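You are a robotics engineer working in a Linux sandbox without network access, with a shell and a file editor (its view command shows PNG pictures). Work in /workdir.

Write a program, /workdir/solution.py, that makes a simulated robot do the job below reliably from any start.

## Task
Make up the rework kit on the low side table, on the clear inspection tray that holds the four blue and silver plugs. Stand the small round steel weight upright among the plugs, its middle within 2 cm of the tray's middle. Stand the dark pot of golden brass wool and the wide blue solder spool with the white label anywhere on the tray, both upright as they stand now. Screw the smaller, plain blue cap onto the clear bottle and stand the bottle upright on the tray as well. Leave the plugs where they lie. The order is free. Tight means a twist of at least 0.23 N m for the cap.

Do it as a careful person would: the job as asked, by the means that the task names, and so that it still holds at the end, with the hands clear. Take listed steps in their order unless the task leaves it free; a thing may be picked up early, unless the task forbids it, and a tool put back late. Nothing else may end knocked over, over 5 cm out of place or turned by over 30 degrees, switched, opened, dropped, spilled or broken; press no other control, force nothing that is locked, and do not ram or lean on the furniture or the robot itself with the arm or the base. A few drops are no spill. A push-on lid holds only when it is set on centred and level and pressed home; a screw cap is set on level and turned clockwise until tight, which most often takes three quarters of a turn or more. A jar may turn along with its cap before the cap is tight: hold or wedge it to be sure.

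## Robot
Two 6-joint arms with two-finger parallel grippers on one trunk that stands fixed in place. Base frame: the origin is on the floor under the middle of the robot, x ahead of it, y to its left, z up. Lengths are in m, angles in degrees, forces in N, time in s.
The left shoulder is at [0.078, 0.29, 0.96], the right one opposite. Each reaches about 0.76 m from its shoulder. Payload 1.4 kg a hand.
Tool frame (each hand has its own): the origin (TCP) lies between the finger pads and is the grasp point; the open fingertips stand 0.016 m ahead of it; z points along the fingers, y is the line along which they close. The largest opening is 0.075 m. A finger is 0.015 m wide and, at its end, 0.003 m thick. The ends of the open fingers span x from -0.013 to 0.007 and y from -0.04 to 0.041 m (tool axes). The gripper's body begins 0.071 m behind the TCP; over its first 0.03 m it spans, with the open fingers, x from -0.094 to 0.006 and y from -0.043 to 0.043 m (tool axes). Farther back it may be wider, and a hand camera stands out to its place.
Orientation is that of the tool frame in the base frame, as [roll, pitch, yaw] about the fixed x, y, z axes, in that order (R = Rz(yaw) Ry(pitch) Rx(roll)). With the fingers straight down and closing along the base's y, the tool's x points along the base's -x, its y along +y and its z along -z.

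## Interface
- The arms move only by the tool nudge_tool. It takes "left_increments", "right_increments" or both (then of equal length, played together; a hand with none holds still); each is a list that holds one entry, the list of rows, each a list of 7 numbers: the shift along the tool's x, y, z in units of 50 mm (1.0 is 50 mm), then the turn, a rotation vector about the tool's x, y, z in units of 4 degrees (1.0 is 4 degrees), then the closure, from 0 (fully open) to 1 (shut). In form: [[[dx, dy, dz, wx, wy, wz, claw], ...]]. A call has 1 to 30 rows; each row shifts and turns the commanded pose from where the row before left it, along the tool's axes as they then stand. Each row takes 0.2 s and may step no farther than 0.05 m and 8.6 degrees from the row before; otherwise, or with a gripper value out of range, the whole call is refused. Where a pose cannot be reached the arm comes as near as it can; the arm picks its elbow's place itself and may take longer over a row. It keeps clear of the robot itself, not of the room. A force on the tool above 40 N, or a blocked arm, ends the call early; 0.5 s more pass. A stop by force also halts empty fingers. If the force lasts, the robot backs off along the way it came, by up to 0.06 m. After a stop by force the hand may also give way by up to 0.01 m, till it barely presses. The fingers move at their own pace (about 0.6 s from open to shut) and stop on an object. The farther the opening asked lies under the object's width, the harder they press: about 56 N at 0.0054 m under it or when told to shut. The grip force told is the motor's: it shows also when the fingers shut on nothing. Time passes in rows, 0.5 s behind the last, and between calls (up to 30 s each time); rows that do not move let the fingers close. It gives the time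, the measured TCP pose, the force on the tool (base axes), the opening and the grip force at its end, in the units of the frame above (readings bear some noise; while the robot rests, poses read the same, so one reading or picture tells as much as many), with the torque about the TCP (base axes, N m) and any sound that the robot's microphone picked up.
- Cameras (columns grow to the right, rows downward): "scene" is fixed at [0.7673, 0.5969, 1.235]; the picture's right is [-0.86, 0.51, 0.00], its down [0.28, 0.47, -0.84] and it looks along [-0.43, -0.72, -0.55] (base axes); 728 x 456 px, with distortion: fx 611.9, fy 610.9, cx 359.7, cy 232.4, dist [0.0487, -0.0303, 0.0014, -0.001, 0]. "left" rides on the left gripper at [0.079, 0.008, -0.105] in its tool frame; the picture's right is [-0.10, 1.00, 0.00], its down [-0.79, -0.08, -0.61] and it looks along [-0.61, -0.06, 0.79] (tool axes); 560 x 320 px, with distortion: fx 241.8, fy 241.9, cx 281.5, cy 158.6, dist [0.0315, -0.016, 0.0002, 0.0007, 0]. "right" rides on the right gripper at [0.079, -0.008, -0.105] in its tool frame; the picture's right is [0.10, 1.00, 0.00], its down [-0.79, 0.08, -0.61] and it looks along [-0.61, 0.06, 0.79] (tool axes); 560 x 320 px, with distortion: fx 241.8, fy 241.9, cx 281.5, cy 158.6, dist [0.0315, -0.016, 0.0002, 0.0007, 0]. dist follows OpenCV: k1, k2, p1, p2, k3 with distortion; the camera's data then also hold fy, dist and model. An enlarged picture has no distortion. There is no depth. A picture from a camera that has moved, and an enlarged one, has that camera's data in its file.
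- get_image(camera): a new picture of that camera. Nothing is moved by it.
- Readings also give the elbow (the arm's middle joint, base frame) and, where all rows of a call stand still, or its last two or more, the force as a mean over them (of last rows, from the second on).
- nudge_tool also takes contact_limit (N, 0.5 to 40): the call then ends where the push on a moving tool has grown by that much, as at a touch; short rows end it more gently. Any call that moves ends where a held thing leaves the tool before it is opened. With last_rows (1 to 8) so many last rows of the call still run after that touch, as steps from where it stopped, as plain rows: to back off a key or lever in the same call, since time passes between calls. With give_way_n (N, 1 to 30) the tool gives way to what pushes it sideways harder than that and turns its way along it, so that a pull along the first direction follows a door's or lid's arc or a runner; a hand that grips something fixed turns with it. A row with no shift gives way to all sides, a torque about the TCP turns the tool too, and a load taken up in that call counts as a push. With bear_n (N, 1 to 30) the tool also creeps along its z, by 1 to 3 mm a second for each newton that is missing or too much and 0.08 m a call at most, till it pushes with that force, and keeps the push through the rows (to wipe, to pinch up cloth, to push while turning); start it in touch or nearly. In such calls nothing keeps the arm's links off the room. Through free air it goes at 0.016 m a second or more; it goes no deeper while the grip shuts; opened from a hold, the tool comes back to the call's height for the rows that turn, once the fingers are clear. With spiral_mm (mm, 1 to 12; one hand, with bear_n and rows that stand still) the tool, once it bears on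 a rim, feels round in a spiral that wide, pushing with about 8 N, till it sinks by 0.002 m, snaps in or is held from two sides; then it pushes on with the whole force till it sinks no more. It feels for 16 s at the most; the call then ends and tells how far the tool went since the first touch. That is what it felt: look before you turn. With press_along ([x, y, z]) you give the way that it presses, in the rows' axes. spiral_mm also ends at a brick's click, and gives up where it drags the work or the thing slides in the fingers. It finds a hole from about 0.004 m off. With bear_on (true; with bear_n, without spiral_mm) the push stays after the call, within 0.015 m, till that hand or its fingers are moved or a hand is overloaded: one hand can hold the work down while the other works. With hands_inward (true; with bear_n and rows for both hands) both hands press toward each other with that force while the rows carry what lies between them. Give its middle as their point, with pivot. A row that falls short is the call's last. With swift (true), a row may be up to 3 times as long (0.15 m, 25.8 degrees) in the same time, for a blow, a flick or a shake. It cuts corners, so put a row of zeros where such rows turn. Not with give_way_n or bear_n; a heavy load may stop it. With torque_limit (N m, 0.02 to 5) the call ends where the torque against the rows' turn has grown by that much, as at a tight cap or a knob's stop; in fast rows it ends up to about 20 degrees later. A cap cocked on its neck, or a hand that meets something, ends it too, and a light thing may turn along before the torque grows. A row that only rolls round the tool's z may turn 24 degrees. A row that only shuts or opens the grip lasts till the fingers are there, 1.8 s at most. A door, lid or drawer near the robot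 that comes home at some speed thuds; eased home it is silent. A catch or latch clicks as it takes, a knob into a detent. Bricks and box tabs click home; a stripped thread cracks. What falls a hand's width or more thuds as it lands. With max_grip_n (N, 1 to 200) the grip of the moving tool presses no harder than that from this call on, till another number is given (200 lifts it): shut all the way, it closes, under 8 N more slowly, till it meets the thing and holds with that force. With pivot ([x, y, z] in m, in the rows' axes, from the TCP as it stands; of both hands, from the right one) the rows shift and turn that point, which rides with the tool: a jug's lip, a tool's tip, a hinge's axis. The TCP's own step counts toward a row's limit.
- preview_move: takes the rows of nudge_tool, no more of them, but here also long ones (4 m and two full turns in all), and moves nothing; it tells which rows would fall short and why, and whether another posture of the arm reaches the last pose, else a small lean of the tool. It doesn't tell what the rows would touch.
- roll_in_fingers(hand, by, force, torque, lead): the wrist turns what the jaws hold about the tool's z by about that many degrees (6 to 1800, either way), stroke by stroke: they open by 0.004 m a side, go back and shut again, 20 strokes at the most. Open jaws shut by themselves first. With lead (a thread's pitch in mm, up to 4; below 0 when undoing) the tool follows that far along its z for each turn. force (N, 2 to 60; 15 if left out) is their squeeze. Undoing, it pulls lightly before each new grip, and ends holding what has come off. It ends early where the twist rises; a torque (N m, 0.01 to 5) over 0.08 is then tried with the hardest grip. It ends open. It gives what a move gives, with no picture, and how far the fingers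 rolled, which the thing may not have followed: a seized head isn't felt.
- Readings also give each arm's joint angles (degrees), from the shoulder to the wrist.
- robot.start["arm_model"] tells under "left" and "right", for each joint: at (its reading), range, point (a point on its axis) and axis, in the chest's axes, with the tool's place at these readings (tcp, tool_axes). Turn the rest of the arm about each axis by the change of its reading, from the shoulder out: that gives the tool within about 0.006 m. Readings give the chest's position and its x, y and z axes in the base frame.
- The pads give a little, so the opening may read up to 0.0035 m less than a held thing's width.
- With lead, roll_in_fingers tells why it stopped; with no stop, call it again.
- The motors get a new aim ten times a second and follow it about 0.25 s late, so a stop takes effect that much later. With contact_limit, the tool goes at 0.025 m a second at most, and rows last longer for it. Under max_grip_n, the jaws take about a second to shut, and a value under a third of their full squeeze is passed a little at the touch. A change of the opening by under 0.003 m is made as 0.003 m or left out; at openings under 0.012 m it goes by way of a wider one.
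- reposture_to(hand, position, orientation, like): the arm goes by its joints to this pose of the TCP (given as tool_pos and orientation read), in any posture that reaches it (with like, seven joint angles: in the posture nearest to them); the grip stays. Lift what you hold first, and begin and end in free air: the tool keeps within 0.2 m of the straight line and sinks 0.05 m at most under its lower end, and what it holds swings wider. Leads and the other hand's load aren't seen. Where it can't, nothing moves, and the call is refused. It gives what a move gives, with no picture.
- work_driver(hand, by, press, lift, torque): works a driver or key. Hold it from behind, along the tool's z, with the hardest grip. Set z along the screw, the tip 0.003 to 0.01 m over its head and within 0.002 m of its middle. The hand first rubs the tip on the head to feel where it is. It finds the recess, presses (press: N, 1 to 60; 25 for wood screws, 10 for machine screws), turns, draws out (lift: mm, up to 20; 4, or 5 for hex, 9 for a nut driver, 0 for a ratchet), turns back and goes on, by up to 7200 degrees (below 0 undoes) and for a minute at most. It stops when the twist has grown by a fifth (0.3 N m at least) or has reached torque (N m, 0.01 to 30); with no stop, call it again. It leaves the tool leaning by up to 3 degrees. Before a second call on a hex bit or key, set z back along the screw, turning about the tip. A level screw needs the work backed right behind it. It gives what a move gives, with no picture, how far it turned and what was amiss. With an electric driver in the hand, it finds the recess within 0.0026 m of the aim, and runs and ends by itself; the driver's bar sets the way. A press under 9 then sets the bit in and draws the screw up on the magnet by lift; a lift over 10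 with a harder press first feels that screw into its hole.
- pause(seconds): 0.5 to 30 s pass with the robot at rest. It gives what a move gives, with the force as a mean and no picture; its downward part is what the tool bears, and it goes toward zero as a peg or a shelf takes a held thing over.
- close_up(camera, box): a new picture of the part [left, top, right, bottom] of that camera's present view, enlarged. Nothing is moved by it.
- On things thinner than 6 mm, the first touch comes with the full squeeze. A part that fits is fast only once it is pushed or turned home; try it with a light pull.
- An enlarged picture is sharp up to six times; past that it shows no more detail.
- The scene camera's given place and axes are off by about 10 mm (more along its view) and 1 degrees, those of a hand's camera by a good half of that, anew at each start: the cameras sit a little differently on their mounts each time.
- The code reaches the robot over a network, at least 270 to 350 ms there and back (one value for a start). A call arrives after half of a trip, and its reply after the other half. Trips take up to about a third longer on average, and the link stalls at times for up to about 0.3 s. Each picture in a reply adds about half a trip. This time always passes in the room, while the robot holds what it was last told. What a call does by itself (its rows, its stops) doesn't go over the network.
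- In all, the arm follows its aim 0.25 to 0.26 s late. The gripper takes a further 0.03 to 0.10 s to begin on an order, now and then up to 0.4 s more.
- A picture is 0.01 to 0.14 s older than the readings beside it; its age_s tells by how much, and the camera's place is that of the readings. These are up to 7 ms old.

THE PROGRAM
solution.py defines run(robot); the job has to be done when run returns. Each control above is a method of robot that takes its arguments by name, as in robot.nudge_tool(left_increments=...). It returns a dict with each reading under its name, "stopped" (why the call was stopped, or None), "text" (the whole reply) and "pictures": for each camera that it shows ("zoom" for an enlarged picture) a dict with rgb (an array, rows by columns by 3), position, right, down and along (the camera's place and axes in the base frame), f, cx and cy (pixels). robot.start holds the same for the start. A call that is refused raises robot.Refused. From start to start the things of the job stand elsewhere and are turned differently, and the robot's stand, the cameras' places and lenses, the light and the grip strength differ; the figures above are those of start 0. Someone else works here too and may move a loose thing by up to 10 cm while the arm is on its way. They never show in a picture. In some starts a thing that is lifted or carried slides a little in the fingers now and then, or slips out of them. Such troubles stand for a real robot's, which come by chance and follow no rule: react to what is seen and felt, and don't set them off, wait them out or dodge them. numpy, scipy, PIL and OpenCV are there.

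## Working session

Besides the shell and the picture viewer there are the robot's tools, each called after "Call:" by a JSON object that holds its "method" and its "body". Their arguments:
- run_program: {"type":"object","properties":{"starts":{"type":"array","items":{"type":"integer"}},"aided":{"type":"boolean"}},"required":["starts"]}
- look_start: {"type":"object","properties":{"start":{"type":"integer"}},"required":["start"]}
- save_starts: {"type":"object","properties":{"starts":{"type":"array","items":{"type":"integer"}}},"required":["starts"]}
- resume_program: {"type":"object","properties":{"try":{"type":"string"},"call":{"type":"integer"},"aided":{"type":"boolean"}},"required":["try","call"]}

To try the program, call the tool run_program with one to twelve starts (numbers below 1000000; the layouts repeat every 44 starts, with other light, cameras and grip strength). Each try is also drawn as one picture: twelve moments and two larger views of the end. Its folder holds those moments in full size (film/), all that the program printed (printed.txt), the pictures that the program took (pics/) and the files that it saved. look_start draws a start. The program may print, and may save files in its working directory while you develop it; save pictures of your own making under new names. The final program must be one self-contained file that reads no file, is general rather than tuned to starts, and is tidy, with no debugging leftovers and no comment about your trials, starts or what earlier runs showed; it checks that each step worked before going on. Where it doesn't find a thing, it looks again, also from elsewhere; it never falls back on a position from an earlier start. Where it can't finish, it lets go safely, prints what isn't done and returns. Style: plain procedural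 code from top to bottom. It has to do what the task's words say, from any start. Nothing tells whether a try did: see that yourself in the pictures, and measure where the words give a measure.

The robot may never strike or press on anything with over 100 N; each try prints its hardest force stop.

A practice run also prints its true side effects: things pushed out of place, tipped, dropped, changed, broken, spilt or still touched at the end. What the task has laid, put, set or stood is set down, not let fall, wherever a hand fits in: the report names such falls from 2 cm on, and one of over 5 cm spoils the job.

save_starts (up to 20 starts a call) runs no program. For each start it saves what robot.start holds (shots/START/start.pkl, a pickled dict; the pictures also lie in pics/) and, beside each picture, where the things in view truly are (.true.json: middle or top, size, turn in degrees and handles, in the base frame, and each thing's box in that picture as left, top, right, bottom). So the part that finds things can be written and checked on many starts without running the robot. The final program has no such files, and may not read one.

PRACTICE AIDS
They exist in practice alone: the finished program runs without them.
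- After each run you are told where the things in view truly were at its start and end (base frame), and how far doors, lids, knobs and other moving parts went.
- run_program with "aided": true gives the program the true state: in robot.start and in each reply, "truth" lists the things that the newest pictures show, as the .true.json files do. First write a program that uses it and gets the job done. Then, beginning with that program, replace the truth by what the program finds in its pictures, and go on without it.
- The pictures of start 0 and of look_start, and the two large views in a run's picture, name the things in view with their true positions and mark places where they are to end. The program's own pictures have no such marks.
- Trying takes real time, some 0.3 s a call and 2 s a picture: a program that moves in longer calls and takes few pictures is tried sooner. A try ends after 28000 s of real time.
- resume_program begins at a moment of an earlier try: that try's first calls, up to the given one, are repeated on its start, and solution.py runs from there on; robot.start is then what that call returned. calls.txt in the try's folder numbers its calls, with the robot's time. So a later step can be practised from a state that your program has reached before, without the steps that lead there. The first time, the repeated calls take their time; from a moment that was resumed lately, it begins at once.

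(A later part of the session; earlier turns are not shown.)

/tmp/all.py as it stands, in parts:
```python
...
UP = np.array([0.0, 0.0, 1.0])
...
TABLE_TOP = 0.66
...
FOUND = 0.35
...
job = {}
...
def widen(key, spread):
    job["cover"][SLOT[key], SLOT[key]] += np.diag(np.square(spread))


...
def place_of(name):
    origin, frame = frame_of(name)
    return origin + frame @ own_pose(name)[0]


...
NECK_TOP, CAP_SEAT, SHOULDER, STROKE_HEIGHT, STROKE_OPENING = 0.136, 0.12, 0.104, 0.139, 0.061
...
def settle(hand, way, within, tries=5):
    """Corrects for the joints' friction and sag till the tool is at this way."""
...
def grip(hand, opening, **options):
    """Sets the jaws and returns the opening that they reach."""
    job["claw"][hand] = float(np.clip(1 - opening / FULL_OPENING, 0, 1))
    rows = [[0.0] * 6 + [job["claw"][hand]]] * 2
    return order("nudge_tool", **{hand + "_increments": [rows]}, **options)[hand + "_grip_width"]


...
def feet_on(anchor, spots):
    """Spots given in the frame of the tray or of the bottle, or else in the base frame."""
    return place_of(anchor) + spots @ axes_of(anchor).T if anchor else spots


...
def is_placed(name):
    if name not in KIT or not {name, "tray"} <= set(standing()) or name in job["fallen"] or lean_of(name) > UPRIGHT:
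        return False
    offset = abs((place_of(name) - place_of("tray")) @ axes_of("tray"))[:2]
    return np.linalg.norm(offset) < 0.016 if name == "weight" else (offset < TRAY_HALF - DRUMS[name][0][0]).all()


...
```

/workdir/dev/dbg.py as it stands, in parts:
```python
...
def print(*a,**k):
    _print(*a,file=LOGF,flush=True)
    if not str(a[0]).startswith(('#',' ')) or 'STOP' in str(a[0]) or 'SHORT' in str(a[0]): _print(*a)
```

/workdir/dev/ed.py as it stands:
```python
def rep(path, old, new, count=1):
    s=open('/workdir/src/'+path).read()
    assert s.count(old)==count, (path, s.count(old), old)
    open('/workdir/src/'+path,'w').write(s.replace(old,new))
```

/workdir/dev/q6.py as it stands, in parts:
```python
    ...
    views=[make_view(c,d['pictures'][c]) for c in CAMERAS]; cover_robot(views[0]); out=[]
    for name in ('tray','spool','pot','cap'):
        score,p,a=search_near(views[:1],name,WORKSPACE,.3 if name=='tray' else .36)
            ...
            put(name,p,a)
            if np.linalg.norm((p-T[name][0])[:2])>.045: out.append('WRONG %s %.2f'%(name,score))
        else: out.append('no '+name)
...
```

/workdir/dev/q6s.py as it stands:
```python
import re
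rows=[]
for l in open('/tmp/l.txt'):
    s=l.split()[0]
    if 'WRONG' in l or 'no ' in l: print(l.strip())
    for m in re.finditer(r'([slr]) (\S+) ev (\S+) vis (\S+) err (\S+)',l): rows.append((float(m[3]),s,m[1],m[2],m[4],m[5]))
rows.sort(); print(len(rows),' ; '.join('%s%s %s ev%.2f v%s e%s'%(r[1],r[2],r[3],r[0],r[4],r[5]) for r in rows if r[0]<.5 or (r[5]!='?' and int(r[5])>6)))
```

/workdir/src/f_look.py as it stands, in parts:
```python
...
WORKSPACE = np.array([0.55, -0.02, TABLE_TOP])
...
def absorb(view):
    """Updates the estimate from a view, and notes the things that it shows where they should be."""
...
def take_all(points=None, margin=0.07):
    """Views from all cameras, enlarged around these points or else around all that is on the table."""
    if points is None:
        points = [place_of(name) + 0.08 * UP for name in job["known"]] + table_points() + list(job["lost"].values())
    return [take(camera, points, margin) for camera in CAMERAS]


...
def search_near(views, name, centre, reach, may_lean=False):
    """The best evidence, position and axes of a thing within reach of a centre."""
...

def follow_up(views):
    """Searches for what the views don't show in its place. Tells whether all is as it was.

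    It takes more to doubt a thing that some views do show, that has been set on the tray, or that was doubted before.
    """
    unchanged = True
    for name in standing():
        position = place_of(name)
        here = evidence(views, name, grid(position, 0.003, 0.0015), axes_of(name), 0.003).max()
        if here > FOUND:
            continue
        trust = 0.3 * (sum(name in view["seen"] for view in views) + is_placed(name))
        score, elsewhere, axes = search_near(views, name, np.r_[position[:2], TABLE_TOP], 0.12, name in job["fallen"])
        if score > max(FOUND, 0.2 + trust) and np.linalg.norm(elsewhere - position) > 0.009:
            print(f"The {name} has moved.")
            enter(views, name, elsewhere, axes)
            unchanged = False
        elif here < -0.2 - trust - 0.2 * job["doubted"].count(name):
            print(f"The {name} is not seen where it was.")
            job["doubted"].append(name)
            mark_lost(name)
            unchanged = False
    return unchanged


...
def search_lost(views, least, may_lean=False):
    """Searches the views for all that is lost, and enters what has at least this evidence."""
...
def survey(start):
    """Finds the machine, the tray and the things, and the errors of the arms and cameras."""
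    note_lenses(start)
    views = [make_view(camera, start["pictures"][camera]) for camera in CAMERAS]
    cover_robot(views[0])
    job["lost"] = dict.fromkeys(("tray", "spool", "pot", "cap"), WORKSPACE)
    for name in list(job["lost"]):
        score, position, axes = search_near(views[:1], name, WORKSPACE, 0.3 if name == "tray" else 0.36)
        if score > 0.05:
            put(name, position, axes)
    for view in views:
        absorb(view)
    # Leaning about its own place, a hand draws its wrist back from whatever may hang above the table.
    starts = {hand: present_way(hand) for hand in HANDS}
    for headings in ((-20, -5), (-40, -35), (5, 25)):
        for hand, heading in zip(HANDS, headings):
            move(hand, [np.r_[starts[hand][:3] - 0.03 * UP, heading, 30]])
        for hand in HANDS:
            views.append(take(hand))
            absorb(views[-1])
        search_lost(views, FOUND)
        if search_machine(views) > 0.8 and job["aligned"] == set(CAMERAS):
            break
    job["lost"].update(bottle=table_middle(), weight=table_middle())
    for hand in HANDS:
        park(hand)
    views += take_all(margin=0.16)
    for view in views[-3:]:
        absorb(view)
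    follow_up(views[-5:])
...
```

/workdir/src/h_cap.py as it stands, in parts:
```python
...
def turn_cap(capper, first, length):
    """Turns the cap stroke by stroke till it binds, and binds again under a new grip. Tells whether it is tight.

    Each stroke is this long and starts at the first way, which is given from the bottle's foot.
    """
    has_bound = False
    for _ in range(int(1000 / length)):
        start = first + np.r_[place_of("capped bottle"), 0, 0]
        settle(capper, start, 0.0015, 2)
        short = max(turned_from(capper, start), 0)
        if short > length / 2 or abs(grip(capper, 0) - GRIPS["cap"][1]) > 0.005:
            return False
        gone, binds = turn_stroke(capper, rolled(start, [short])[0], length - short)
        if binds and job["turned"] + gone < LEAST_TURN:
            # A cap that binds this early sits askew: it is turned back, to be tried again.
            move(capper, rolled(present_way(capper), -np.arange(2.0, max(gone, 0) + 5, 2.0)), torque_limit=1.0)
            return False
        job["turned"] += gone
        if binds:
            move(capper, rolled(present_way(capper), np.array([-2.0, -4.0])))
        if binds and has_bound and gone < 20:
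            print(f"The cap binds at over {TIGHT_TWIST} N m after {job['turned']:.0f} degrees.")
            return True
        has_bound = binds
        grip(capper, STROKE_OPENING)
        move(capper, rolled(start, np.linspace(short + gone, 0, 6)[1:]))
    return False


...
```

```bash
cd /workdir/dev && python - <<'E'
from ed import rep
rep('h_cap.py','''    has_bound = False
    for _ in range(int(1000 / length)):
        start = first + np.r_[place_of("capped bottle"), 0, 0]
        settle(capper, start, 0.0015, 2)
''','''    has_bound, start = False, first + np.r_[place_of("capped bottle"), 0, 0]
    for _ in range(int(1000 / length)):
        settle(capper, start, 0.0015, 2)
''')
rep('h_cap.py','''        has_bound = binds
        grip(capper, STROKE_OPENING)
''','''        if gone < 6 and not binds:
            return False
        has_bound = binds
        grip(capper, STROKE_OPENING)
        if binds:
            # The twist may have shifted the bottle, and the hand that holds it.
            widen("capped bottle", [0.005, 0.005, 0, 0, 0, 0])
            for view in take_all([feet_on("capped bottle", z * UP) for z in (0.0, 0.16)], 0.06):
                absorb(view)
            start = first + np.r_[place_of("capped bottle"), 0, 0]
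''')
rep('f_look.py','''    It takes more to doubt a thing that some views do show, that has been set on the tray, or that was doubted before.
''','''    It takes more to doubt a thing that some views do show, that has been set on the tray, or that was doubted before.
    The tray is always searched for, as half of its outline still fits where it is off by one row of plugs.
''')
rep('f_look.py','''        if here > FOUND:
            continue
        trust = 0.3 * (sum(name in view["seen"] for view in views) + is_placed(name))
        score, elsewhere, axes = search_near(views, name, np.r_[position[:2], TABLE_TOP], 0.12, name in job["fallen"])
        if score > max(FOUND, 0.2 + trust) and np.linalg.norm(elsewhere - position) > 0.009:
            print(f"The {name} has moved.")
''','''        if here > FOUND and name != "tray":
            continue
        trust = 0.3 * (sum(name in view["seen"] for view in views) + is_placed(name))
        score, elsewhere, axes = search_near(views, name, np.r_[position[:2], TABLE_TOP], 0.12, name in job["fallen"])
        needed = here + 0.3 if name == "tray" else 0.2 + trust
        if score > max(FOUND, needed) and np.linalg.norm(elsewhere - position) > 0.009:
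            print(f"The {name} is seen in another place.")
''')
rep('f_look.py','''    job["lost"] = dict.fromkeys(("tray", "spool", "pot", "cap"), WORKSPACE)
''','''    job["lost"] = dict.fromkeys(("spool", "pot", "cap", "tray"), WORKSPACE)
''')
rep('f_look.py','''        search_lost(views, FOUND)
        if search_machine''','''        follow_up(views)
        search_lost(views, FOUND)
        if search_machine''')
E
sed -i "s/for name in ('tray','spool','pot','cap'):/for name in ('spool','pot','cap','tray'):/; s/\[:2\])>.045: out.append('WRONG %s %.2f'%(name,score))/[:2])>.065: out.append('WRONG %s %.2f'%(name,score))/" q6.py
export OMP_NUM_THREADS=1 OPENBLAS_NUM_THREADS=1; time (python q6.py 0 > /tmp/l0.txt & python q6.py 1 > /tmp/l1.txt; wait); cat /tmp/l0.txt /tmp/l1.txt > /tmp/l.txt; python q6s.py
```

```text
24 no tray | s csp ev 0.98 vis 3.0 err 0 | l cp ev 0.85 vis 2.3 err 3 | r csp ev 1.05 vis 2.8 err 1
156 WRONG tray 0.25 | s cspt ev 1.34 vis 4.0 err 1 | l cspt ev 1.22 vis 3.8 err 1 | r csp ev 1.23 vis 3.6 err 1
200 WRONG tray 0.14 | s cspt ev 1.30 vis 4.0 err 1 | l cspt ev 1.19 vis 3.5 err 2 | r cspt ev 1.31 vis 4.0 err 0
303 no cap | s spt ev 1.35 vis 3.0 err 1 | l spt ev 1.13 vis 2.7 err 1 | r spt ev 1.00 vis 2.6 err 2
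312 315l - ev-0.41 v2.4 e17 ; 21l - ev-0.32 v2.0 e? ; 323l - ev-0.18 v1.0 e? ; 152l - ev-0.09 v1.0 e? ; 252l - ev-0.06 v1.0 e? ; 120l - ev0.19 v0.9 e? ; 208l - ev0.26 v1.0 e? ; 164l - ev0.29 v1.0 e? ; 6l cpt ev1.02 v2.5 e8
real	2m21.679s
user	4m36.725s
sys	0m2.343s
```

```bash
cd /workdir && ls && wc -l src/*.py && grep -n '.\{121,\}' src/*.py; cat dev/build.sh
```

```text
bak
dev
pics
runs
shots
solution.py
src
start0
summ.py
summ2.py
   308 src/a_head.py
   435 src/b_vision.py
   158 src/c_body.py
   368 src/d_plan.py
   137 src/e_move.py
   300 src/f_look.py
   202 src/g_act.py
   178 src/h_cap.py
    89 src/z_run.py
  2175 total
#!/bin/bash
cd /workdir; cat src/[a-z]_*.py dev/dbg.py "$@" > solution.py
if [ -n "$SNAP" ]; then python - <<P >> solution.py
import base64,zlib
print('def restore(robot):\n    import base64,zlib\n    begin(robot); job.update(pickle.loads(zlib.decompress(base64.b64decode(%r))))'%base64.b64encode(zlib.compress(open('$SNAP','rb').read())))
P
fi
python -c "import ast;ast.parse(open('solution.py').read())"; wc -l solution.py
```

```bash
cd /workdir && cat src/a_head.py src/b_vision.py
```

```text
"""Makes up the rework kit on the inspection tray."""
import itertools

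import cv2
import numpy as np
from scipy.spatial.transform import Rotation

# ----------------------------------------------------------------------------------------------
# Dimensions (metres and degrees)
# ----------------------------------------------------------------------------------------------
UP = np.array([0.0, 0.0, 1.0])
HANDS = ("left", "right")
CAMERAS = ("scene", *HANDS)
ARM_BASE = {"left": np.array([0.06, 0.3, 0.96]), "right": np.array([0.06, -0.3, 0.96])}
SHOULDER_OUT, UPPER_ARM, FOREARM, WRIST_LINK, ELBOW_BEND = 0.02, 0.264, 0.2522, 0.074, 13.75
WRIST_TO_TCP = np.array([0.0435, 0.0, 0.1666])
CAMERA_ON_TOOL = np.array([0.079, 0.0, -0.105])
FULL_OPENING = 0.075

TABLE_TOP = 0.66
TRAY_HALF = np.array([0.151, 0.106])
TRAY_FLOOR, TRAY_CROSS, TRAY_RIBS, TRAY_RIM, PLUG_TOP = 0.004, 0.01, 0.013, 0.016, 0.024
QUADRANTS = np.array([(a, b) for a in (-1, 1) for b in (-1, 1)])
PLUG_PLACES, BAYS = QUADRANTS * [0.04, 0.055], QUADRANTS * [0.098, 0.0515]

# The boxes that the tray and its plugs are made of: x and y of the middle, half sizes, top, and margin to keep.
TRAY_PARTS = [(0, 0, *TRAY_HALF, TRAY_FLOOR, 0.002),
              (0, 0, TRAY_HALF[0], 0.002, TRAY_CROSS, 0.005), (0, 0, 0.002, TRAY_HALF[1], TRAY_CROSS, 0.005),
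              *[(0, s * (TRAY_HALF[1] - 0.0025), TRAY_HALF[0], 0.0025, TRAY_RIM, 0.003) for s in (-1, 1)],
              *[(s * (TRAY_HALF[0] - 0.0025), 0, 0.0025, TRAY_HALF[1], TRAY_RIM, 0.003) for s in (-1, 1)],
              *[(x, y, 0.0095, 0.025, PLUG_TOP, 0.005) for x, y in PLUG_PLACES]]

# The inspection machine, from the floor under its drawer's knob; x points into it. Its reel and
# its stiff tape hang over the side table.
KNOB_HEIGHT, CABINET_TOP, CABINET_HALF, TAPE_HALF = 0.652, 0.727, 0.307, 0.012
REEL = np.array([-0.428, 0.118, 1.175])
END_PLATE = np.array([(-0.105, 0.064, 0.855), (-0.01, 0.064, 0.876)])
TAPE = np.array([(-0.428, 0.127, 1.067), (-0.374, 0.126, 1.008), (-0.312, 0.117, 0.956), (-0.232, 0.099, 0.92),
                 (-0.127, 0.08, 0.882), (-0.041, 0.063, 0.876), (0.1, 0.055, 0.874)])

# Each round thing is a stack of drums: radius, bottom, top.
DRUMS = {
    "cap": [(0.0235, 0.0, 0.026)],
    "spool": [(0.0338, 0.037, 0.04), (0.0338, 0.0, 0.003), (0.029, 0.003, 0.037)],
    "pot": [(0.0275, 0.0, 0.025), (0.02, 0.025, 0.036)],
    "weight": [(0.0158, 0.0, 0.027), (0.0096, 0.036, 0.043), (0.005, 0.027, 0.036)],
    "bottle": [(0.0343, 0.0, 0.09), (0.018, 0.113, 0.136), (0.029, 0.09, 0.113)],
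    "capped bottle": [(0.0343, 0.0, 0.09), (0.0235, 0.118, 0.144), (0.029, 0.09, 0.113)],
}
THINGS = list(DRUMS) + ["tray"]

# Picture planes, and the drums whose outline shows in them: drum, plane, contrast (0: either way).
GREY, BLUE, GOLD = 0, 1, 2
OUTLINES = {
    "cap": [(0, BLUE, 1)],
    "spool": [(0, BLUE, 1), (1, BLUE, 1)],
    "pot": [(0, GREY, -1)],
    "weight": [(0, GREY, 0), (1, GREY, 0)],
    "bottle": [(0, GREY, 0)],
    "capped bottle": [(0, GREY, 0), (1, BLUE, 1)],
}
# An outline's score in one picture that chance alone may give, and the evidence that makes a find.
CHANCE = {"cap": 0.5, "spool": 0.48, "pot": 0.55, "weight": 0.26, "bottle": 0.26, "capped bottle": 0.42,
          "tray": 0.3, "machine": 0.25}
FOUND = 0.35

# All that the program knows: the robot, its last readings, the estimate and its covariance, ...
job = {}


# ----------------------------------------------------------------------------------------------
# Geometry of the arms
# ----------------------------------------------------------------------------------------------
def turn(vector):
    return Rotation.from_rotvec(vector).as_matrix()


def turn_vector(matrix):
    return Rotation.from_matrix(matrix).as_rotvec()


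def level(angle):
    """The level unit vector(s) at this angle (radians) from the x axis."""
    return np.stack([np.cos(angle), np.sin(angle), np.zeros_like(angle, dtype=float)], -1)


def unit(vector):
    return vector / (np.linalg.norm(vector, axis=-1, keepdims=True) + 1e-12)


def tool_axes(heading, tilt):
    """Fingers leaning from straight down toward the heading, closing along a level line."""
    ahead, lean = level(np.radians(heading)), np.radians(np.asarray(tilt, float))[..., None]
    z = ahead * np.sin(lean) - UP * np.cos(lean)
    y = np.cross(UP, ahead)
    return np.stack([np.cross(y, z), y, z], -1)


def pose_of(way):
    """A way is a tool pose with level jaws, as x, y, z, heading and tilt."""
    return way[..., :3], tool_axes(way[..., 3], way[..., 4])


def way_of(position, axes):
    ahead = np.cross(axes[:, 1], UP)
    return np.r_[position, np.degrees([np.arctan2(ahead[1], ahead[0]), np.arctan2(axes[:, 2] @ ahead, -axes[2, 2])])]


def shifted(ways, lift, back=0.0):
    """Ways raised, and drawn back against their heading."""
    shifts = np.asarray(lift)[..., None] * UP - np.asarray(back)[..., None] * level(np.radians(ways[..., 3]))
    return np.concatenate([ways[..., :3] + shifts, ways[..., 3:]], -1)


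def rolled(way, angles):
    """A way turned clockwise about the vertical by each of these angles."""
    return way - np.outer(angles, [0, 0, 0, 1, 0])


def bearing(hand, points):
    offset = points[..., :3] - ARM_BASE[hand]
    return np.degrees(np.arctan2(offset[..., 1], offset[..., 0]))


def other_hand(hand):
    return HANDS[1 - HANDS.index(hand)]


def posture(hand, position, axes):
    """Inverse kinematics for one pose or many: joint angles, joint places and joint axes."""
    wrist = position - axes @ WRIST_TO_TCP
    base = ARM_BASE[hand] + 0 * wrist
    swing = np.arctan2((wrist - base)[..., 1], (wrist - base)[..., 0])
    out, across, z = level(swing), level(swing + np.pi / 2), axes[..., 2] + 0 * wrist
    side = (z * across).sum(-1)
    link = unit(z - side[..., None] * across)
    shoulder, fourth = base + SHOULDER_OUT * out, wrist - WRIST_LINK * link
    far, high = ((fourth - shoulder) * out).sum(-1), (fourth - shoulder)[..., 2]
    cosine = (far ** 2 + high ** 2 - UPPER_ARM ** 2 - FOREARM ** 2) / (2 * UPPER_ARM * FOREARM)
    bend = np.arccos(np.clip(cosine, -1, 1))
    lift = np.arctan2(far, high) - np.arctan2(FOREARM * np.sin(bend), UPPER_ARM + FOREARM * np.cos(bend))
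    elbow = shoulder + UPPER_ARM * (np.sin(lift)[..., None] * out + np.cos(lift)[..., None] * UP)
    pitch = np.arctan2((link * out).sum(-1), link[..., 2]) % (2 * np.pi)
    fifth = np.cross(across, link)
    roll = np.arctan2((axes[..., 0] * np.cross(z, fifth)).sum(-1), (axes[..., 0] * fifth).sum(-1))
    bend = bend + np.radians(ELBOW_BEND)
    angles = np.degrees(np.stack([swing, lift, bend, pitch - lift - bend, -np.arcsin(side), roll], -1))
    places = np.stack([base, shoulder, elbow, fourth, wrist, wrist], -2)
    directions = np.stack([UP + 0 * wrist, across, across, across, fifth, z], -2)
    return angles, places, directions


def read_pose(hand):
    """The tool's pose as the motors tell it."""
    reading = job["reading"]
    axes = Rotation.from_euler("xyz", reading[hand + "_orientation"], degrees=True).as_matrix()
    return np.array(reading[hand + "_tool_pos"], float), axes


# ----------------------------------------------------------------------------------------------
# The estimate: errors of the arms and cameras, and the poses of the things, with one covariance
# ----------------------------------------------------------------------------------------------
SPREADS = {"scene": [0.012] * 3 + [0.02] * 3}
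for _hand in HANDS:
    SPREADS[_hand + " joints"] = np.radians([1.0, 2.0, 2.0, 3.0, 3.0, 4.0])
    SPREADS[_hand + " play"] = np.radians([0.15, 0.12, 0.15, 0.25, 0.25, 0.25])
    SPREADS[_hand + " sag"] = np.radians([1.0, 1.0, 1.0])
    SPREADS[_hand + " mount"] = [0.005] * 3 + [0.009] * 3
for _name in THINGS:
    SPREADS[_name] = [0.03, 0.03, 0.0003, 0.002, 0.002, 0.1 if _name == "tray" else 0.002]
_ends = np.cumsum([len(spread) for spread in SPREADS.values()])
SLOT = {key: slice(end - len(SPREADS[key]), end) for key, end in zip(SPREADS, _ends)}
STATE_SIZE = _ends[-1]
USUAL_SAG = np.radians([0.7, 0.5, 2.0])


def reset_estimate():
    job.update(state=np.zeros(STATE_SIZE), axes={}, aligned={"scene"})
    job.update(known=set(), held={}, lost={}, fallen=set(), imagined={})
    job["cover"] = np.diag(np.concatenate(list(SPREADS.values())) ** 2)
    for hand in HANDS:
        job["state"][SLOT[hand + " sag"]] = USUAL_SAG


def loosen(key, spread):
    """Forgets how this part of the estimate hangs on the others, and gives it a new spread."""
    job["cover"][SLOT[key], :] = 0
    job["cover"][:, SLOT[key]] = 0
    job["cover"][SLOT[key], SLOT[key]] = np.diag(np.square(spread))


def widen(key, spread):
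    job["cover"][SLOT[key], SLOT[key]] += np.diag(np.square(spread))


def frame_of(name):
    """The frame in which a thing's pose is kept: the tool's while it is held, else the base's."""
    return true_pose(job["held"][name]) if name in job["held"] else (np.zeros(3), np.eye(3))


def put(name, position, axes=np.eye(3), spread=None):
    """Enters a thing into the estimate at this pose of its foot."""
    origin, frame = frame_of(name)
    job["state"][SLOT[name]] = np.r_[(position - origin) @ frame, np.zeros(3)]
    job["axes"][name] = frame.T @ axes
    loosen(name, SPREADS[name] if spread is None else spread)
    job["known"].add(name)
    job["lost"].pop(name, None)


def own_pose(name):
    state = job["state"][SLOT[name]]
    return state[:3].copy(), turn(state[3:]) @ job["axes"][name]


def place_of(name):
    origin, frame = frame_of(name)
    return origin + frame @ own_pose(name)[0]


def axes_of(name):
    return frame_of(name)[1] @ own_pose(name)[1]


def lean_of(name):
    return np.degrees(np.arccos(min(axes_of(name)[2, 2], 1.0)))


def standing():
    return [name for name in THINGS if name in job["known"] and name not in job["held"]]


def load_of(hand):
    return [name for name, holder in job["held"].items() if holder == hand]


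def joint_errors(hand, position, axes):
    """For one pose or many: the joints' errors, the loads that make three of them sag, their places and axes."""
    state = job["state"]
    _, places, directions = posture(hand, position, axes)
    hand_mass, arm_mass = position - axes @ [0.04, 0, 0.15], places[..., 2:4, :].mean(-2)
    levers = sum(weights * (mass[..., None, :] - places[..., 1:4, :])
                 for mass, weights in ((hand_mass, 1.2), (arm_mass, np.array([[1.5], [1.5], [0]]))))
    load = (levers * np.cross(directions[..., 1:4, :], UP)).sum(-1)
    errors = state[SLOT[hand + " joints"]] + state[SLOT[hand + " play"]] + 0 * places[..., 0]
    errors[..., 1:4] += state[SLOT[hand + " sag"]] * load
    return errors, load, places, directions


def as_read(hand, positions, axes):
    """Near enough, the poses that the motors read when the tool is truly at these."""
    errors, _, places, directions = joint_errors(hand, positions, axes)
    spins = -errors[..., None] * directions
    return positions + np.cross(spins, positions[:, None] - places).sum(1), turn(spins.sum(1)) @ axes


def arm_error(hand, position, axes):
    """The rigid motion (turn, shift) from a read pose to the true one, and its derivatives."""
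    errors, load, places, directions = joint_errors(hand, position, axes)
    spin, shift, twists = np.eye(3), np.zeros(3), np.zeros((6, 6))
    for j in range(6):
        place, direction = spin @ places[j] + shift, spin @ directions[j]
        twists[:, j] = np.r_[np.cross(place, direction), direction]
        step = turn(direction * errors[j])
        spin, shift = step @ spin, step @ (shift - place) + place
    slopes = np.zeros((6, STATE_SIZE))
    slopes[:, SLOT[hand + " joints"]] = slopes[:, SLOT[hand + " play"]] = twists
    slopes[:, SLOT[hand + " sag"]] = twists[:, 1:4] * load
    return spin, shift, slopes


def true_pose(hand):
    position, axes = read_pose(hand)
    spin, shift, _ = arm_error(hand, position, axes)
    return spin @ position + shift, spin @ axes


def present_way(hand):
    return way_of(*true_pose(hand))


def motor_pose(hand, position, axes):
    """The pose that the motors have to read for the tool to be truly at this one."""
    read = position, axes
    for _ in range(4):
        spin, shift, _ = arm_error(hand, *read)
        read = spin.T @ (position - shift), spin.T @ axes
    return read


def camera_pose(view):
    """A view's true place and axes, and the derivatives of its twist by the estimate."""
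    state, camera = job["state"], view["camera"]
    if np.array_equal(state, view.get("posed by")):
        return view["pose"]
    if camera == "scene":
        key, frame = "scene", np.eye(3)
        spin, shift, slopes = np.eye(3), np.zeros(3), np.zeros((6, STATE_SIZE))
    else:
        key, frame = camera + " mount", view["tool"][1]
        spin, shift, slopes = arm_error(camera, *view["tool"])
    error = state[SLOT[key]]
    eye = spin @ (view["place"] + frame @ error[:3]) + shift
    axes = spin @ turn(frame @ error[3:]) @ view["axes"]
    frame = spin @ frame
    slopes[:, SLOT[key]] = np.block([[frame, np.cross(eye, frame.T).T], [np.zeros((3, 3)), frame]])
    view["posed by"], view["pose"] = state.copy(), (eye, axes, slopes)
    return view["pose"]


# ----------------------------------------------------------------------------------------------
# Pictures, and the outlines that the things are expected to show in them
# ----------------------------------------------------------------------------------------------
def make_view(camera, picture):
    """An undistorted picture with its planes and with the camera's pose as read."""
    rgb, f = picture["rgb"], picture["f"]
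    covered = np.zeros(rgb.shape[:2], np.uint8)
    if "dist" in picture:
        lens = np.array([[f, 0, picture["cx"]], [0, picture["fy"], picture["cy"]], [0, 0, 1]])
        square = np.array([[f, 0, picture["cx"]], [0, f, picture["cy"]], [0, 0, 1]])
        maps = cv2.initUndistortRectifyMap(lens, np.array(picture["dist"], float), None, square,
                                           rgb.shape[1::-1], cv2.CV_32FC1)
        rgb = cv2.remap(rgb, *maps, cv2.INTER_LINEAR, borderMode=cv2.BORDER_REPLICATE)
        covered = cv2.remap(covered, *maps, cv2.INTER_NEAREST, borderValue=1)
    smooth = cv2.GaussianBlur(rgb.astype(np.float32), (0, 0), 0.7)
    smooth *= 170 / max(np.percentile(smooth.mean(2), 90), 60)
    red, green, blue = cv2.split(smooth)
    planes = cv2.merge([(red + green + blue) / 3, np.maximum(blue - np.maximum(red, green), 0),
                        np.maximum(np.minimum(red, 1.3 * green) - 1.3 * blue, 0)])
    u, _, vt = np.linalg.svd(np.array([picture["right"], picture["down"], picture["along"]]).T)
    view = {"camera": camera, "planes": planes, "border": covered, "covered": covered.copy(), "fields": {},
            "f": f, "centre": np.array([picture["cx"], picture["cy"]]),
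            "place": np.array(picture["position"], float), "axes": u @ vt}
    if camera != "scene":
        view["tool"], view["opening"] = read_pose(camera), job["reading"][camera + "_grip_width"]
< truncated lines 336-470 >
        parts += flanks((0.0308, 0.099), (0.0195, 0.111), 4, near, GREY, 0)
    return placed(np.vstack(parts), position, axes)


def behind_boxes(points, eye, middles, axes, halves):
    eyes, slowness = (eye - middles[:, None]) @ axes, 1 / ((points - eye) @ axes + 1e-12)
    centres, spans = -eyes * slowness, halves[:, None] * abs(slowness)
    return (np.maximum((centres - spans).max(2), 0) < np.minimum((centres + spans).min(2), 1)).any(0)


def unhidden(points, eye, name):
    """Which points of one thing the machine, the tray's rim and plugs, and the other things leave in sight."""
    free, rays = np.ones(len(points), bool), unit(points - eye)
    if "machine" in job and name != "machine":
        free = ~behind_boxes(points, eye, *job["machine boxes"])
    if "tray" in job["known"] and name != "tray":
        x, y, a, b, top, _ = np.array(TRAY_PARTS[3:]).T
        middles = on_tray(np.column_stack([x, y, 0 * top]))
        free &= ~behind_boxes(points, eye, middles, axes_of("tray")[None], np.column_stack([a, b, top + 0.001]))
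    for other in job["known"] - {name, "tray"}:
        position, axes = place_of(other), axes_of(other)
        for drum in DRUMS[other]:
            middle = position + axes[:, 2] * (drum[1] + drum[2]) / 2 - eye
            if middle @ middle - (rays @ middle).max(initial=0) ** 2 < 0.06 ** 2:
                free &= ~behind_drum((points - position) @ axes, (eye - position) @ axes, drum, 0.002)
    return free


def in_picture(view, rows, pose):
    """Pixels, outward normals and pixels per metre across the outline, for outline rows."""
    pixels, depth = project(view, rows[:, :3], pose)
    along = project(view, rows[:, :3] + 1e-4 * rows[:, 3:6], pose)[0] - pixels
    normals = unit(along[:, ::-1] * [1, -1])
    across = ((project(view, rows[:, :3] + 1e-4 * rows[:, 6:9], pose)[0] - pixels) * normals).sum(1) / 1e-4
    return pixels, normals * np.where(across < 0, -1, 1)[:, None], abs(across), depth


def is_covered(view, pixels):
    return sample(view["covered"], pixels, 1) > 0


def cover_robot(view):
    """Marks the parts of the picture that the robot itself fills."""
    pose = camera_pose(view)
    covered = view["covered"]
    covered[:3], covered[-3:], covered[:, :3], covered[:, -3:] = 1, 1, 1, 1
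    for hand in HANDS:
        position, axes = true_pose(hand)
        if hand == view["camera"]:
            slack = 0.0015 + 2 * np.sqrt(job["cover"].diagonal()[SLOT[hand + " mount"]][:3].max())
            y = view["opening"] / 2
            blocks = [[(x, s * (y + out), z) for x, out, z in FINGER_CORNERS] for s in (-1, 1)]
            blocks.append(list(itertools.product((-0.094, 0.007), (-0.06, 0.06), (-0.057, -0.08))))
            for corners in blocks:
                hull = cv2.convexHull(project(view, position + np.array(corners) @ axes.T, pose)[0].astype(np.int32))
                cv2.fillConvexPoly(covered, hull, 1)
                cv2.polylines(covered, [hull], True, 1, int(2 * slack * view["f"] / 0.13) + 1)
        else:
            centres, radii = arm_spheres(hand, position[None], axes[None], FULL_OPENING)
            pixels, depths = project(view, centres[0], pose)
            for pixel, depth, radius in zip(pixels, depths, radii):
                if depth > 0.05:
                    cv2.circle(covered, pixel.astype(int).tolist(), int(view["f"] * (radius + 0.008) / depth), 1, -1)


# ----------------------------------------------------------------------------------------------
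# Finding things by their outlines, and refining the estimate from their edges
# ----------------------------------------------------------------------------------------------
def edge_fields(view, blur):
    """Edge directions in thousandths, widened by the blur: signed for each plane, then unsigned for grey."""
    blur = 2 ** (round(2 * np.log2(max(blur, 1.0))) / 2)
    scale = min(1.415 / blur, 1.0)
    if blur not in view["fields"]:
        planes = cv2.GaussianBlur(view["planes"], (0, 0), blur / 3)
        gx, gy = (cv2.Sobel(planes, cv2.CV_32F, a, 1 - a) * (view["covered"] == 0)[..., None] / 8 for a in (1, 0))
        x, y = gx[..., GREY], gy[..., GREY]
        gx, gy, squares = (cv2.GaussianBlur(cv2.resize(image, None, fx=scale, fy=scale, interpolation=cv2.INTER_AREA),
                                            (0, 0), blur * scale)
                           for image in (gx, gy, cv2.merge([x * x + y * y, x * x - y * y, 2 * x * y])))
        size = np.sqrt(gx ** 2 + gy ** 2 + (7 / blur) ** 2)
        fields = [-np.dstack([gx[..., k], gy[..., k]]) / size[..., k, None] for k in (GREY, BLUE, GOLD)]
        fields.append(squares[..., 1:] / (squares[..., :1] + 6.25 / blur))
        view["fields"][blur] = [np.int16(1000 * field) for field in fields]
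    return view["fields"][blur], scale


def agreement(view, rows, pixels, normals, blur):
    """How well the picture's edges run along outline rows put at these pixels (sets by rows)."""
    (fields, scale), result = edge_fields(view, blur), np.zeros(pixels.shape[:2], np.float32)
    unsigned = (rows[:, 10] == 0) | (rows[:, 11] > 0)
    doubled = np.column_stack([normals[:, 0] ** 2 - normals[:, 1] ** 2, 2 * normals[:, 0] * normals[:, 1]])
    wanted = np.float32(np.where(unsigned[:, None], doubled, normals * rows[:, 10:11]) / 1000)
    kinds = np.where(unsigned, 3, rows[:, 9])
    for kind, field in enumerate(fields):
        chosen = kinds == kind
        if chosen.any():
            values = sample(field, (pixels[:, chosen] + 0.5) * scale - 0.5)
            result[:, chosen] = values[..., 0] * wanted[chosen, 0] + values[..., 1] * wanted[chosen, 1]
    return result


def match(view, name, positions, axes=np.eye(3), step=0.0025):
    """Score and share in sight of a thing at each of these neighbouring positions."""
    pose, middle = camera_pose(view), positions.mean(0)
    rows = outline(name, pose[0], middle, axes)
    if not len(rows):
        return np.zeros((2, len(positions)))
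    free = unhidden(rows[:, :3], pose[0], name)
    if name == "machine" and (middle - pose[0]) @ axes[:, 0] < 0.05:
        free &= rows[:, 2] > CABINET_TOP + 0.01
    _, normals, _, depth = in_picture(view, rows, pose)
    pixels = project(view, rows[None, :, :3] + (positions - middle)[:, None], pose)[0]
    shows = ~is_covered(view, pixels) & free & (depth > 0.04)
    blur = 0.6 * step * view["f"] / max(np.median(depth), 0.05)
    total = (agreement(view, rows, pixels, normals, blur) * shows).sum(1)
    return total / np.maximum(shows.sum(1), 0.6 * len(rows)), shows.mean(1)


def evidence(views, name, positions, axes, step):
    """By how much the views' scores pass what chance gives, each counting as far as it has the thing in sight."""
    total = np.zeros(len(positions))
    for view in views:
        if view["camera"] in job["aligned"]:
            scores, shares = match(view, name, positions, axes, step)
            total += scores - CHANCE[name] * np.minimum(shares / 0.6, 1)
    return total


def grid(centre, reach, step):
    ticks = np.arange(-reach, reach + 1e-9, step)
    return centre + np.array([(x, y, 0) for x in ticks for y in ticks])


def half_height(name):
    return max(drum[2] for drum in DRUMS[name]) / 2


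def resting(name, points, axes):
    """The feet of a thing, turned by these axes, where it rests with its middle over each point."""
    radius, _, height = DRUMS[name][0]
    feet = (points - half_height(name) * axes[:, 2]) * [1, 1, 0]
    rims = np.vstack([ring(radius, end, 48, 0, 0)[:, :3] for end in (0, height)]) @ axes.T
    feet[:, 2] = TABLE_TOP - rims[:, 2].min()
    if "tray" in job["known"]:
        rims = rims[rims[:, 2] < rims[:, 2].min() + PLUG_TOP]
        offsets = np.float32((feet[:, None] + rims - place_of("tray")) @ axes_of("tray"))
        for x, y, a, b, top, _ in TRAY_PARTS:
            over = (abs(offsets[..., 0] - x) < a) & (abs(offsets[..., 1] - y) < b)
            feet[:, 2] = np.maximum(feet[:, 2], np.where(over, TABLE_TOP + top - rims[:, 2], 0).max(1))
    return feet


def score_of(found):
    return found[0]


def search(views, name, centre, reach, axes, step):
    """The best evidence for a round thing at rest within reach of a centre, and its foot and axes there.

    It is more likely to be at the centre itself, and less likely to be perched on the tray's rim or on a plug.
    """
    best = (-np.inf, centre, axes)
    tiles, lowest = int(np.ceil(reach / 0.03)), TABLE_TOP + DRUMS[name][0][0] * np.hypot(*axes[:2, 2])
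    for middle in grid(centre, reach * (1 - 1 / tiles), 2 * reach / tiles):
        feet = resting(name, grid(middle, reach / tiles, step), axes)
        feet = feet[has_room(name, feet, -0.01)]
        if len(feet):
            scores = evidence(views, name, feet, axes, step)
            scores += 0.25 * (np.linalg.norm((feet - centre)[:, :2], axis=1) < 0.007)
            scores -= 20 * np.maximum(feet[:, 2] - lowest - TRAY_CROSS, 0)
            best = max(best, (scores.max(), feet[scores.argmax()], axes), key=score_of)
    return best


def has_room(name, feet, gap):
    """Which feet leave this gap between a thing and the other round things."""
    free = np.ones(len(feet), bool)
    for other in set(standing()) - {name, "tray"}:
        free &= np.linalg.norm((feet - place_of(other))[:, :2], axis=1) > DRUMS[name][0][0] + DRUMS[other][0][0] + gap
    return free


def predict(view, names):
    """Outline rows in sight, their pixels, normals, scales and derivatives, and whose they are."""
    pose = eye, axes, twists = camera_pose(view)
    parts = []
    for index, name in enumerate(names):
        if name == "fingers":
            hand, rows = view["camera"], placed(finger_outline(view["opening"]), *true_pose(view["camera"]))
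        else:
            hand, rows = job["held"].get(name), outline(name, eye, place_of(name), axes_of(name))
        rows = rows[unhidden(rows[:, :3], eye, name) & ((rows[:, :3] - eye) @ axes[:, 2] > 0.04)]
        points = rows[:, :3]
        relative = (arm_error(hand, *read_pose(hand))[2] if hand else 0) - twists
        motion = relative[:3] + np.cross(relative[3:].T, points[:, None]).transpose(0, 2, 1)
        if name != "fingers":
            frame = frame_of(name)[1]
            spins = np.cross(frame.T, (points - place_of(name))[:, None]).transpose(0, 2, 1)
            motion[:, :, SLOT[name]] = np.concatenate([frame + 0 * spins, spins], 2)
        local, motion = (points - eye) @ axes, axes.T @ motion
        slopes = (motion[:, :2] - (local[:, :2] / local[:, 2:])[..., None] * motion[:, 2:]) * view["f"]
        parts.append((rows, *in_picture(view, rows, pose), slopes / local[:, 2, None, None], np.full(len(rows), index)))
    return [np.concatenate(column) for column in zip(*parts)]


def align(view, names, rounds=5):
    """Moves the estimate, within its covariance, to where the outlines best meet the picture."""
    start, root = job["state"].copy(), np.linalg.cholesky(job["cover"])
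    random, best = np.random.default_rng(0), np.zeros(STATE_SIZE)
    for narrowing in 0.45 ** np.arange(rounds):
        rows, pixels, normals, _, _, slopes, _ = predict(view, names)
        if not len(rows):
            break
        shifts = slopes.reshape(-1, STATE_SIZE) @ root
        _, sizes, ways = np.linalg.svd(shifts / np.sqrt(len(rows)), full_matrices=False)
        if sizes[0] * narrowing < 0.7:
            break
        ways = ways[:10]
        draws = 1.3 * narrowing * random.standard_normal((4000 if sizes[0] * narrowing > 5 else 800, len(ways))) @ ways
        draws[0] = 0
        moved = np.float32(pixels) + (np.float32(draws) @ np.float32(shifts.T)).reshape(len(draws), -1, 2)
        fits = agreement(view, rows, moved, normals, min(sizes[0] * narrowing / 4, 4))
        if "fingers" not in names:
            fits *= ~is_covered(view, moved)
        scores = (fits * np.where(rows[:, 9] == GREY, 0.5, 1.0)).sum(1) - 0.7 * ((best + draws) ** 2).sum(1)
        best = best + draws[scores.argmax()]
        job["state"] = start + root @ best


def edge_offsets(view, rows, pixels, normals, scale, reach):
    """How far outward of each outline row the picture's edge lies, and whether there is one."""
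    ticks = np.arange(-reach - 0.5, reach + 0.6, 0.5)
    is_line = rows[:, 11:] > 0
    gap = np.where(is_line, rows[:, 11:] * scale[:, None] / 2 + 1.2, 1.0)
    each = np.arange(len(rows))
    inner, middle, outer = (sample(view["planes"], pixels[:, None] + (ticks + k * gap)[..., None] * normals[:, None])
                            [each, :, rows[:, 9].astype(int)] for k in (-1, 0, 1))
    response = np.where(is_line, middle - (inner + outer) / 2, inner - outer)
    response = np.where(rows[:, 10:11] == 0, abs(response), response * rows[:, 10:11])
    peak = np.argmax((response * np.exp(-0.5 * (ticks / reach) ** 2))[:, 1:-1], 1) + 1
    before, top, after = (response[each, peak + k] for k in (-1, 0, 1))
    offsets = ticks[peak] + 0.25 * np.clip((before - after) / np.minimum(before - 2 * top + after, -1e-6), -3, 3)
    return offsets, top > 5


def refine(view, names, start):
    """One update of the estimate and its covariance from the edges of the named things."""
    prior = np.linalg.inv(job["cover"])
    extra = 3 * len(names)
    for share in (1.0, 0.7, 0.5, 0.35, 0.25):
        rows, pixels, normals, scale, depth, slopes, owner = predict(view, names)
        if not len(rows):
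            return
        per_mm = view["f"] / np.median(depth) / 1000
        reach = max(share * max(4 * per_mm, 4), 2)
        offsets, usable = edge_offsets(view, rows, pixels, normals, scale, reach)
        is_finger = np.array(names)[owner] == "fingers"
        usable &= is_finger | ~is_covered(view, pixels)
        # Each thing's outline may also lie a little wide or to one side in this one picture.
        bias = np.zeros((len(rows), len(names), 3))
        bias[np.arange(len(rows)), owner] = np.column_stack([rows[:, 11] == 0, normals])
        bias *= (0.25 + 0.0002 * view["f"] / depth)[:, None, None]
        design = np.hstack([(slopes * normals[..., None]).sum(1), bias.reshape(len(rows), -1)])
        noise = (0.6 + 0.0004 * view["f"] / depth) * np.where((rows[:, 10] == 0) | (rows[:, 11] > 0.003), 2.5, 1)
        known = np.block([[prior, np.zeros((STATE_SIZE, extra))], [np.zeros((extra, STATE_SIZE)), np.eye(extra)]])
        pull, step = known @ np.r_[start - job["state"], np.zeros(extra)], np.zeros(STATE_SIZE + extra)
        for slack in reach * np.array([1.0, 0.6, 0.4, 0.3]):
            misfit = (offsets - design @ step) / np.maximum(slack, noise)
            weighted = design.T * (usable / (1 + misfit ** 2) ** 2 / noise ** 2)
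            step = np.linalg.solve(weighted @ design + known, weighted @ offsets + pull)
        job["state"] = job["state"] + step[:STATE_SIZE]
    cover = np.linalg.inv(weighted @ design + known)[:STATE_SIZE, :STATE_SIZE]
    job["cover"] = (cover + cover.T) / 2
```

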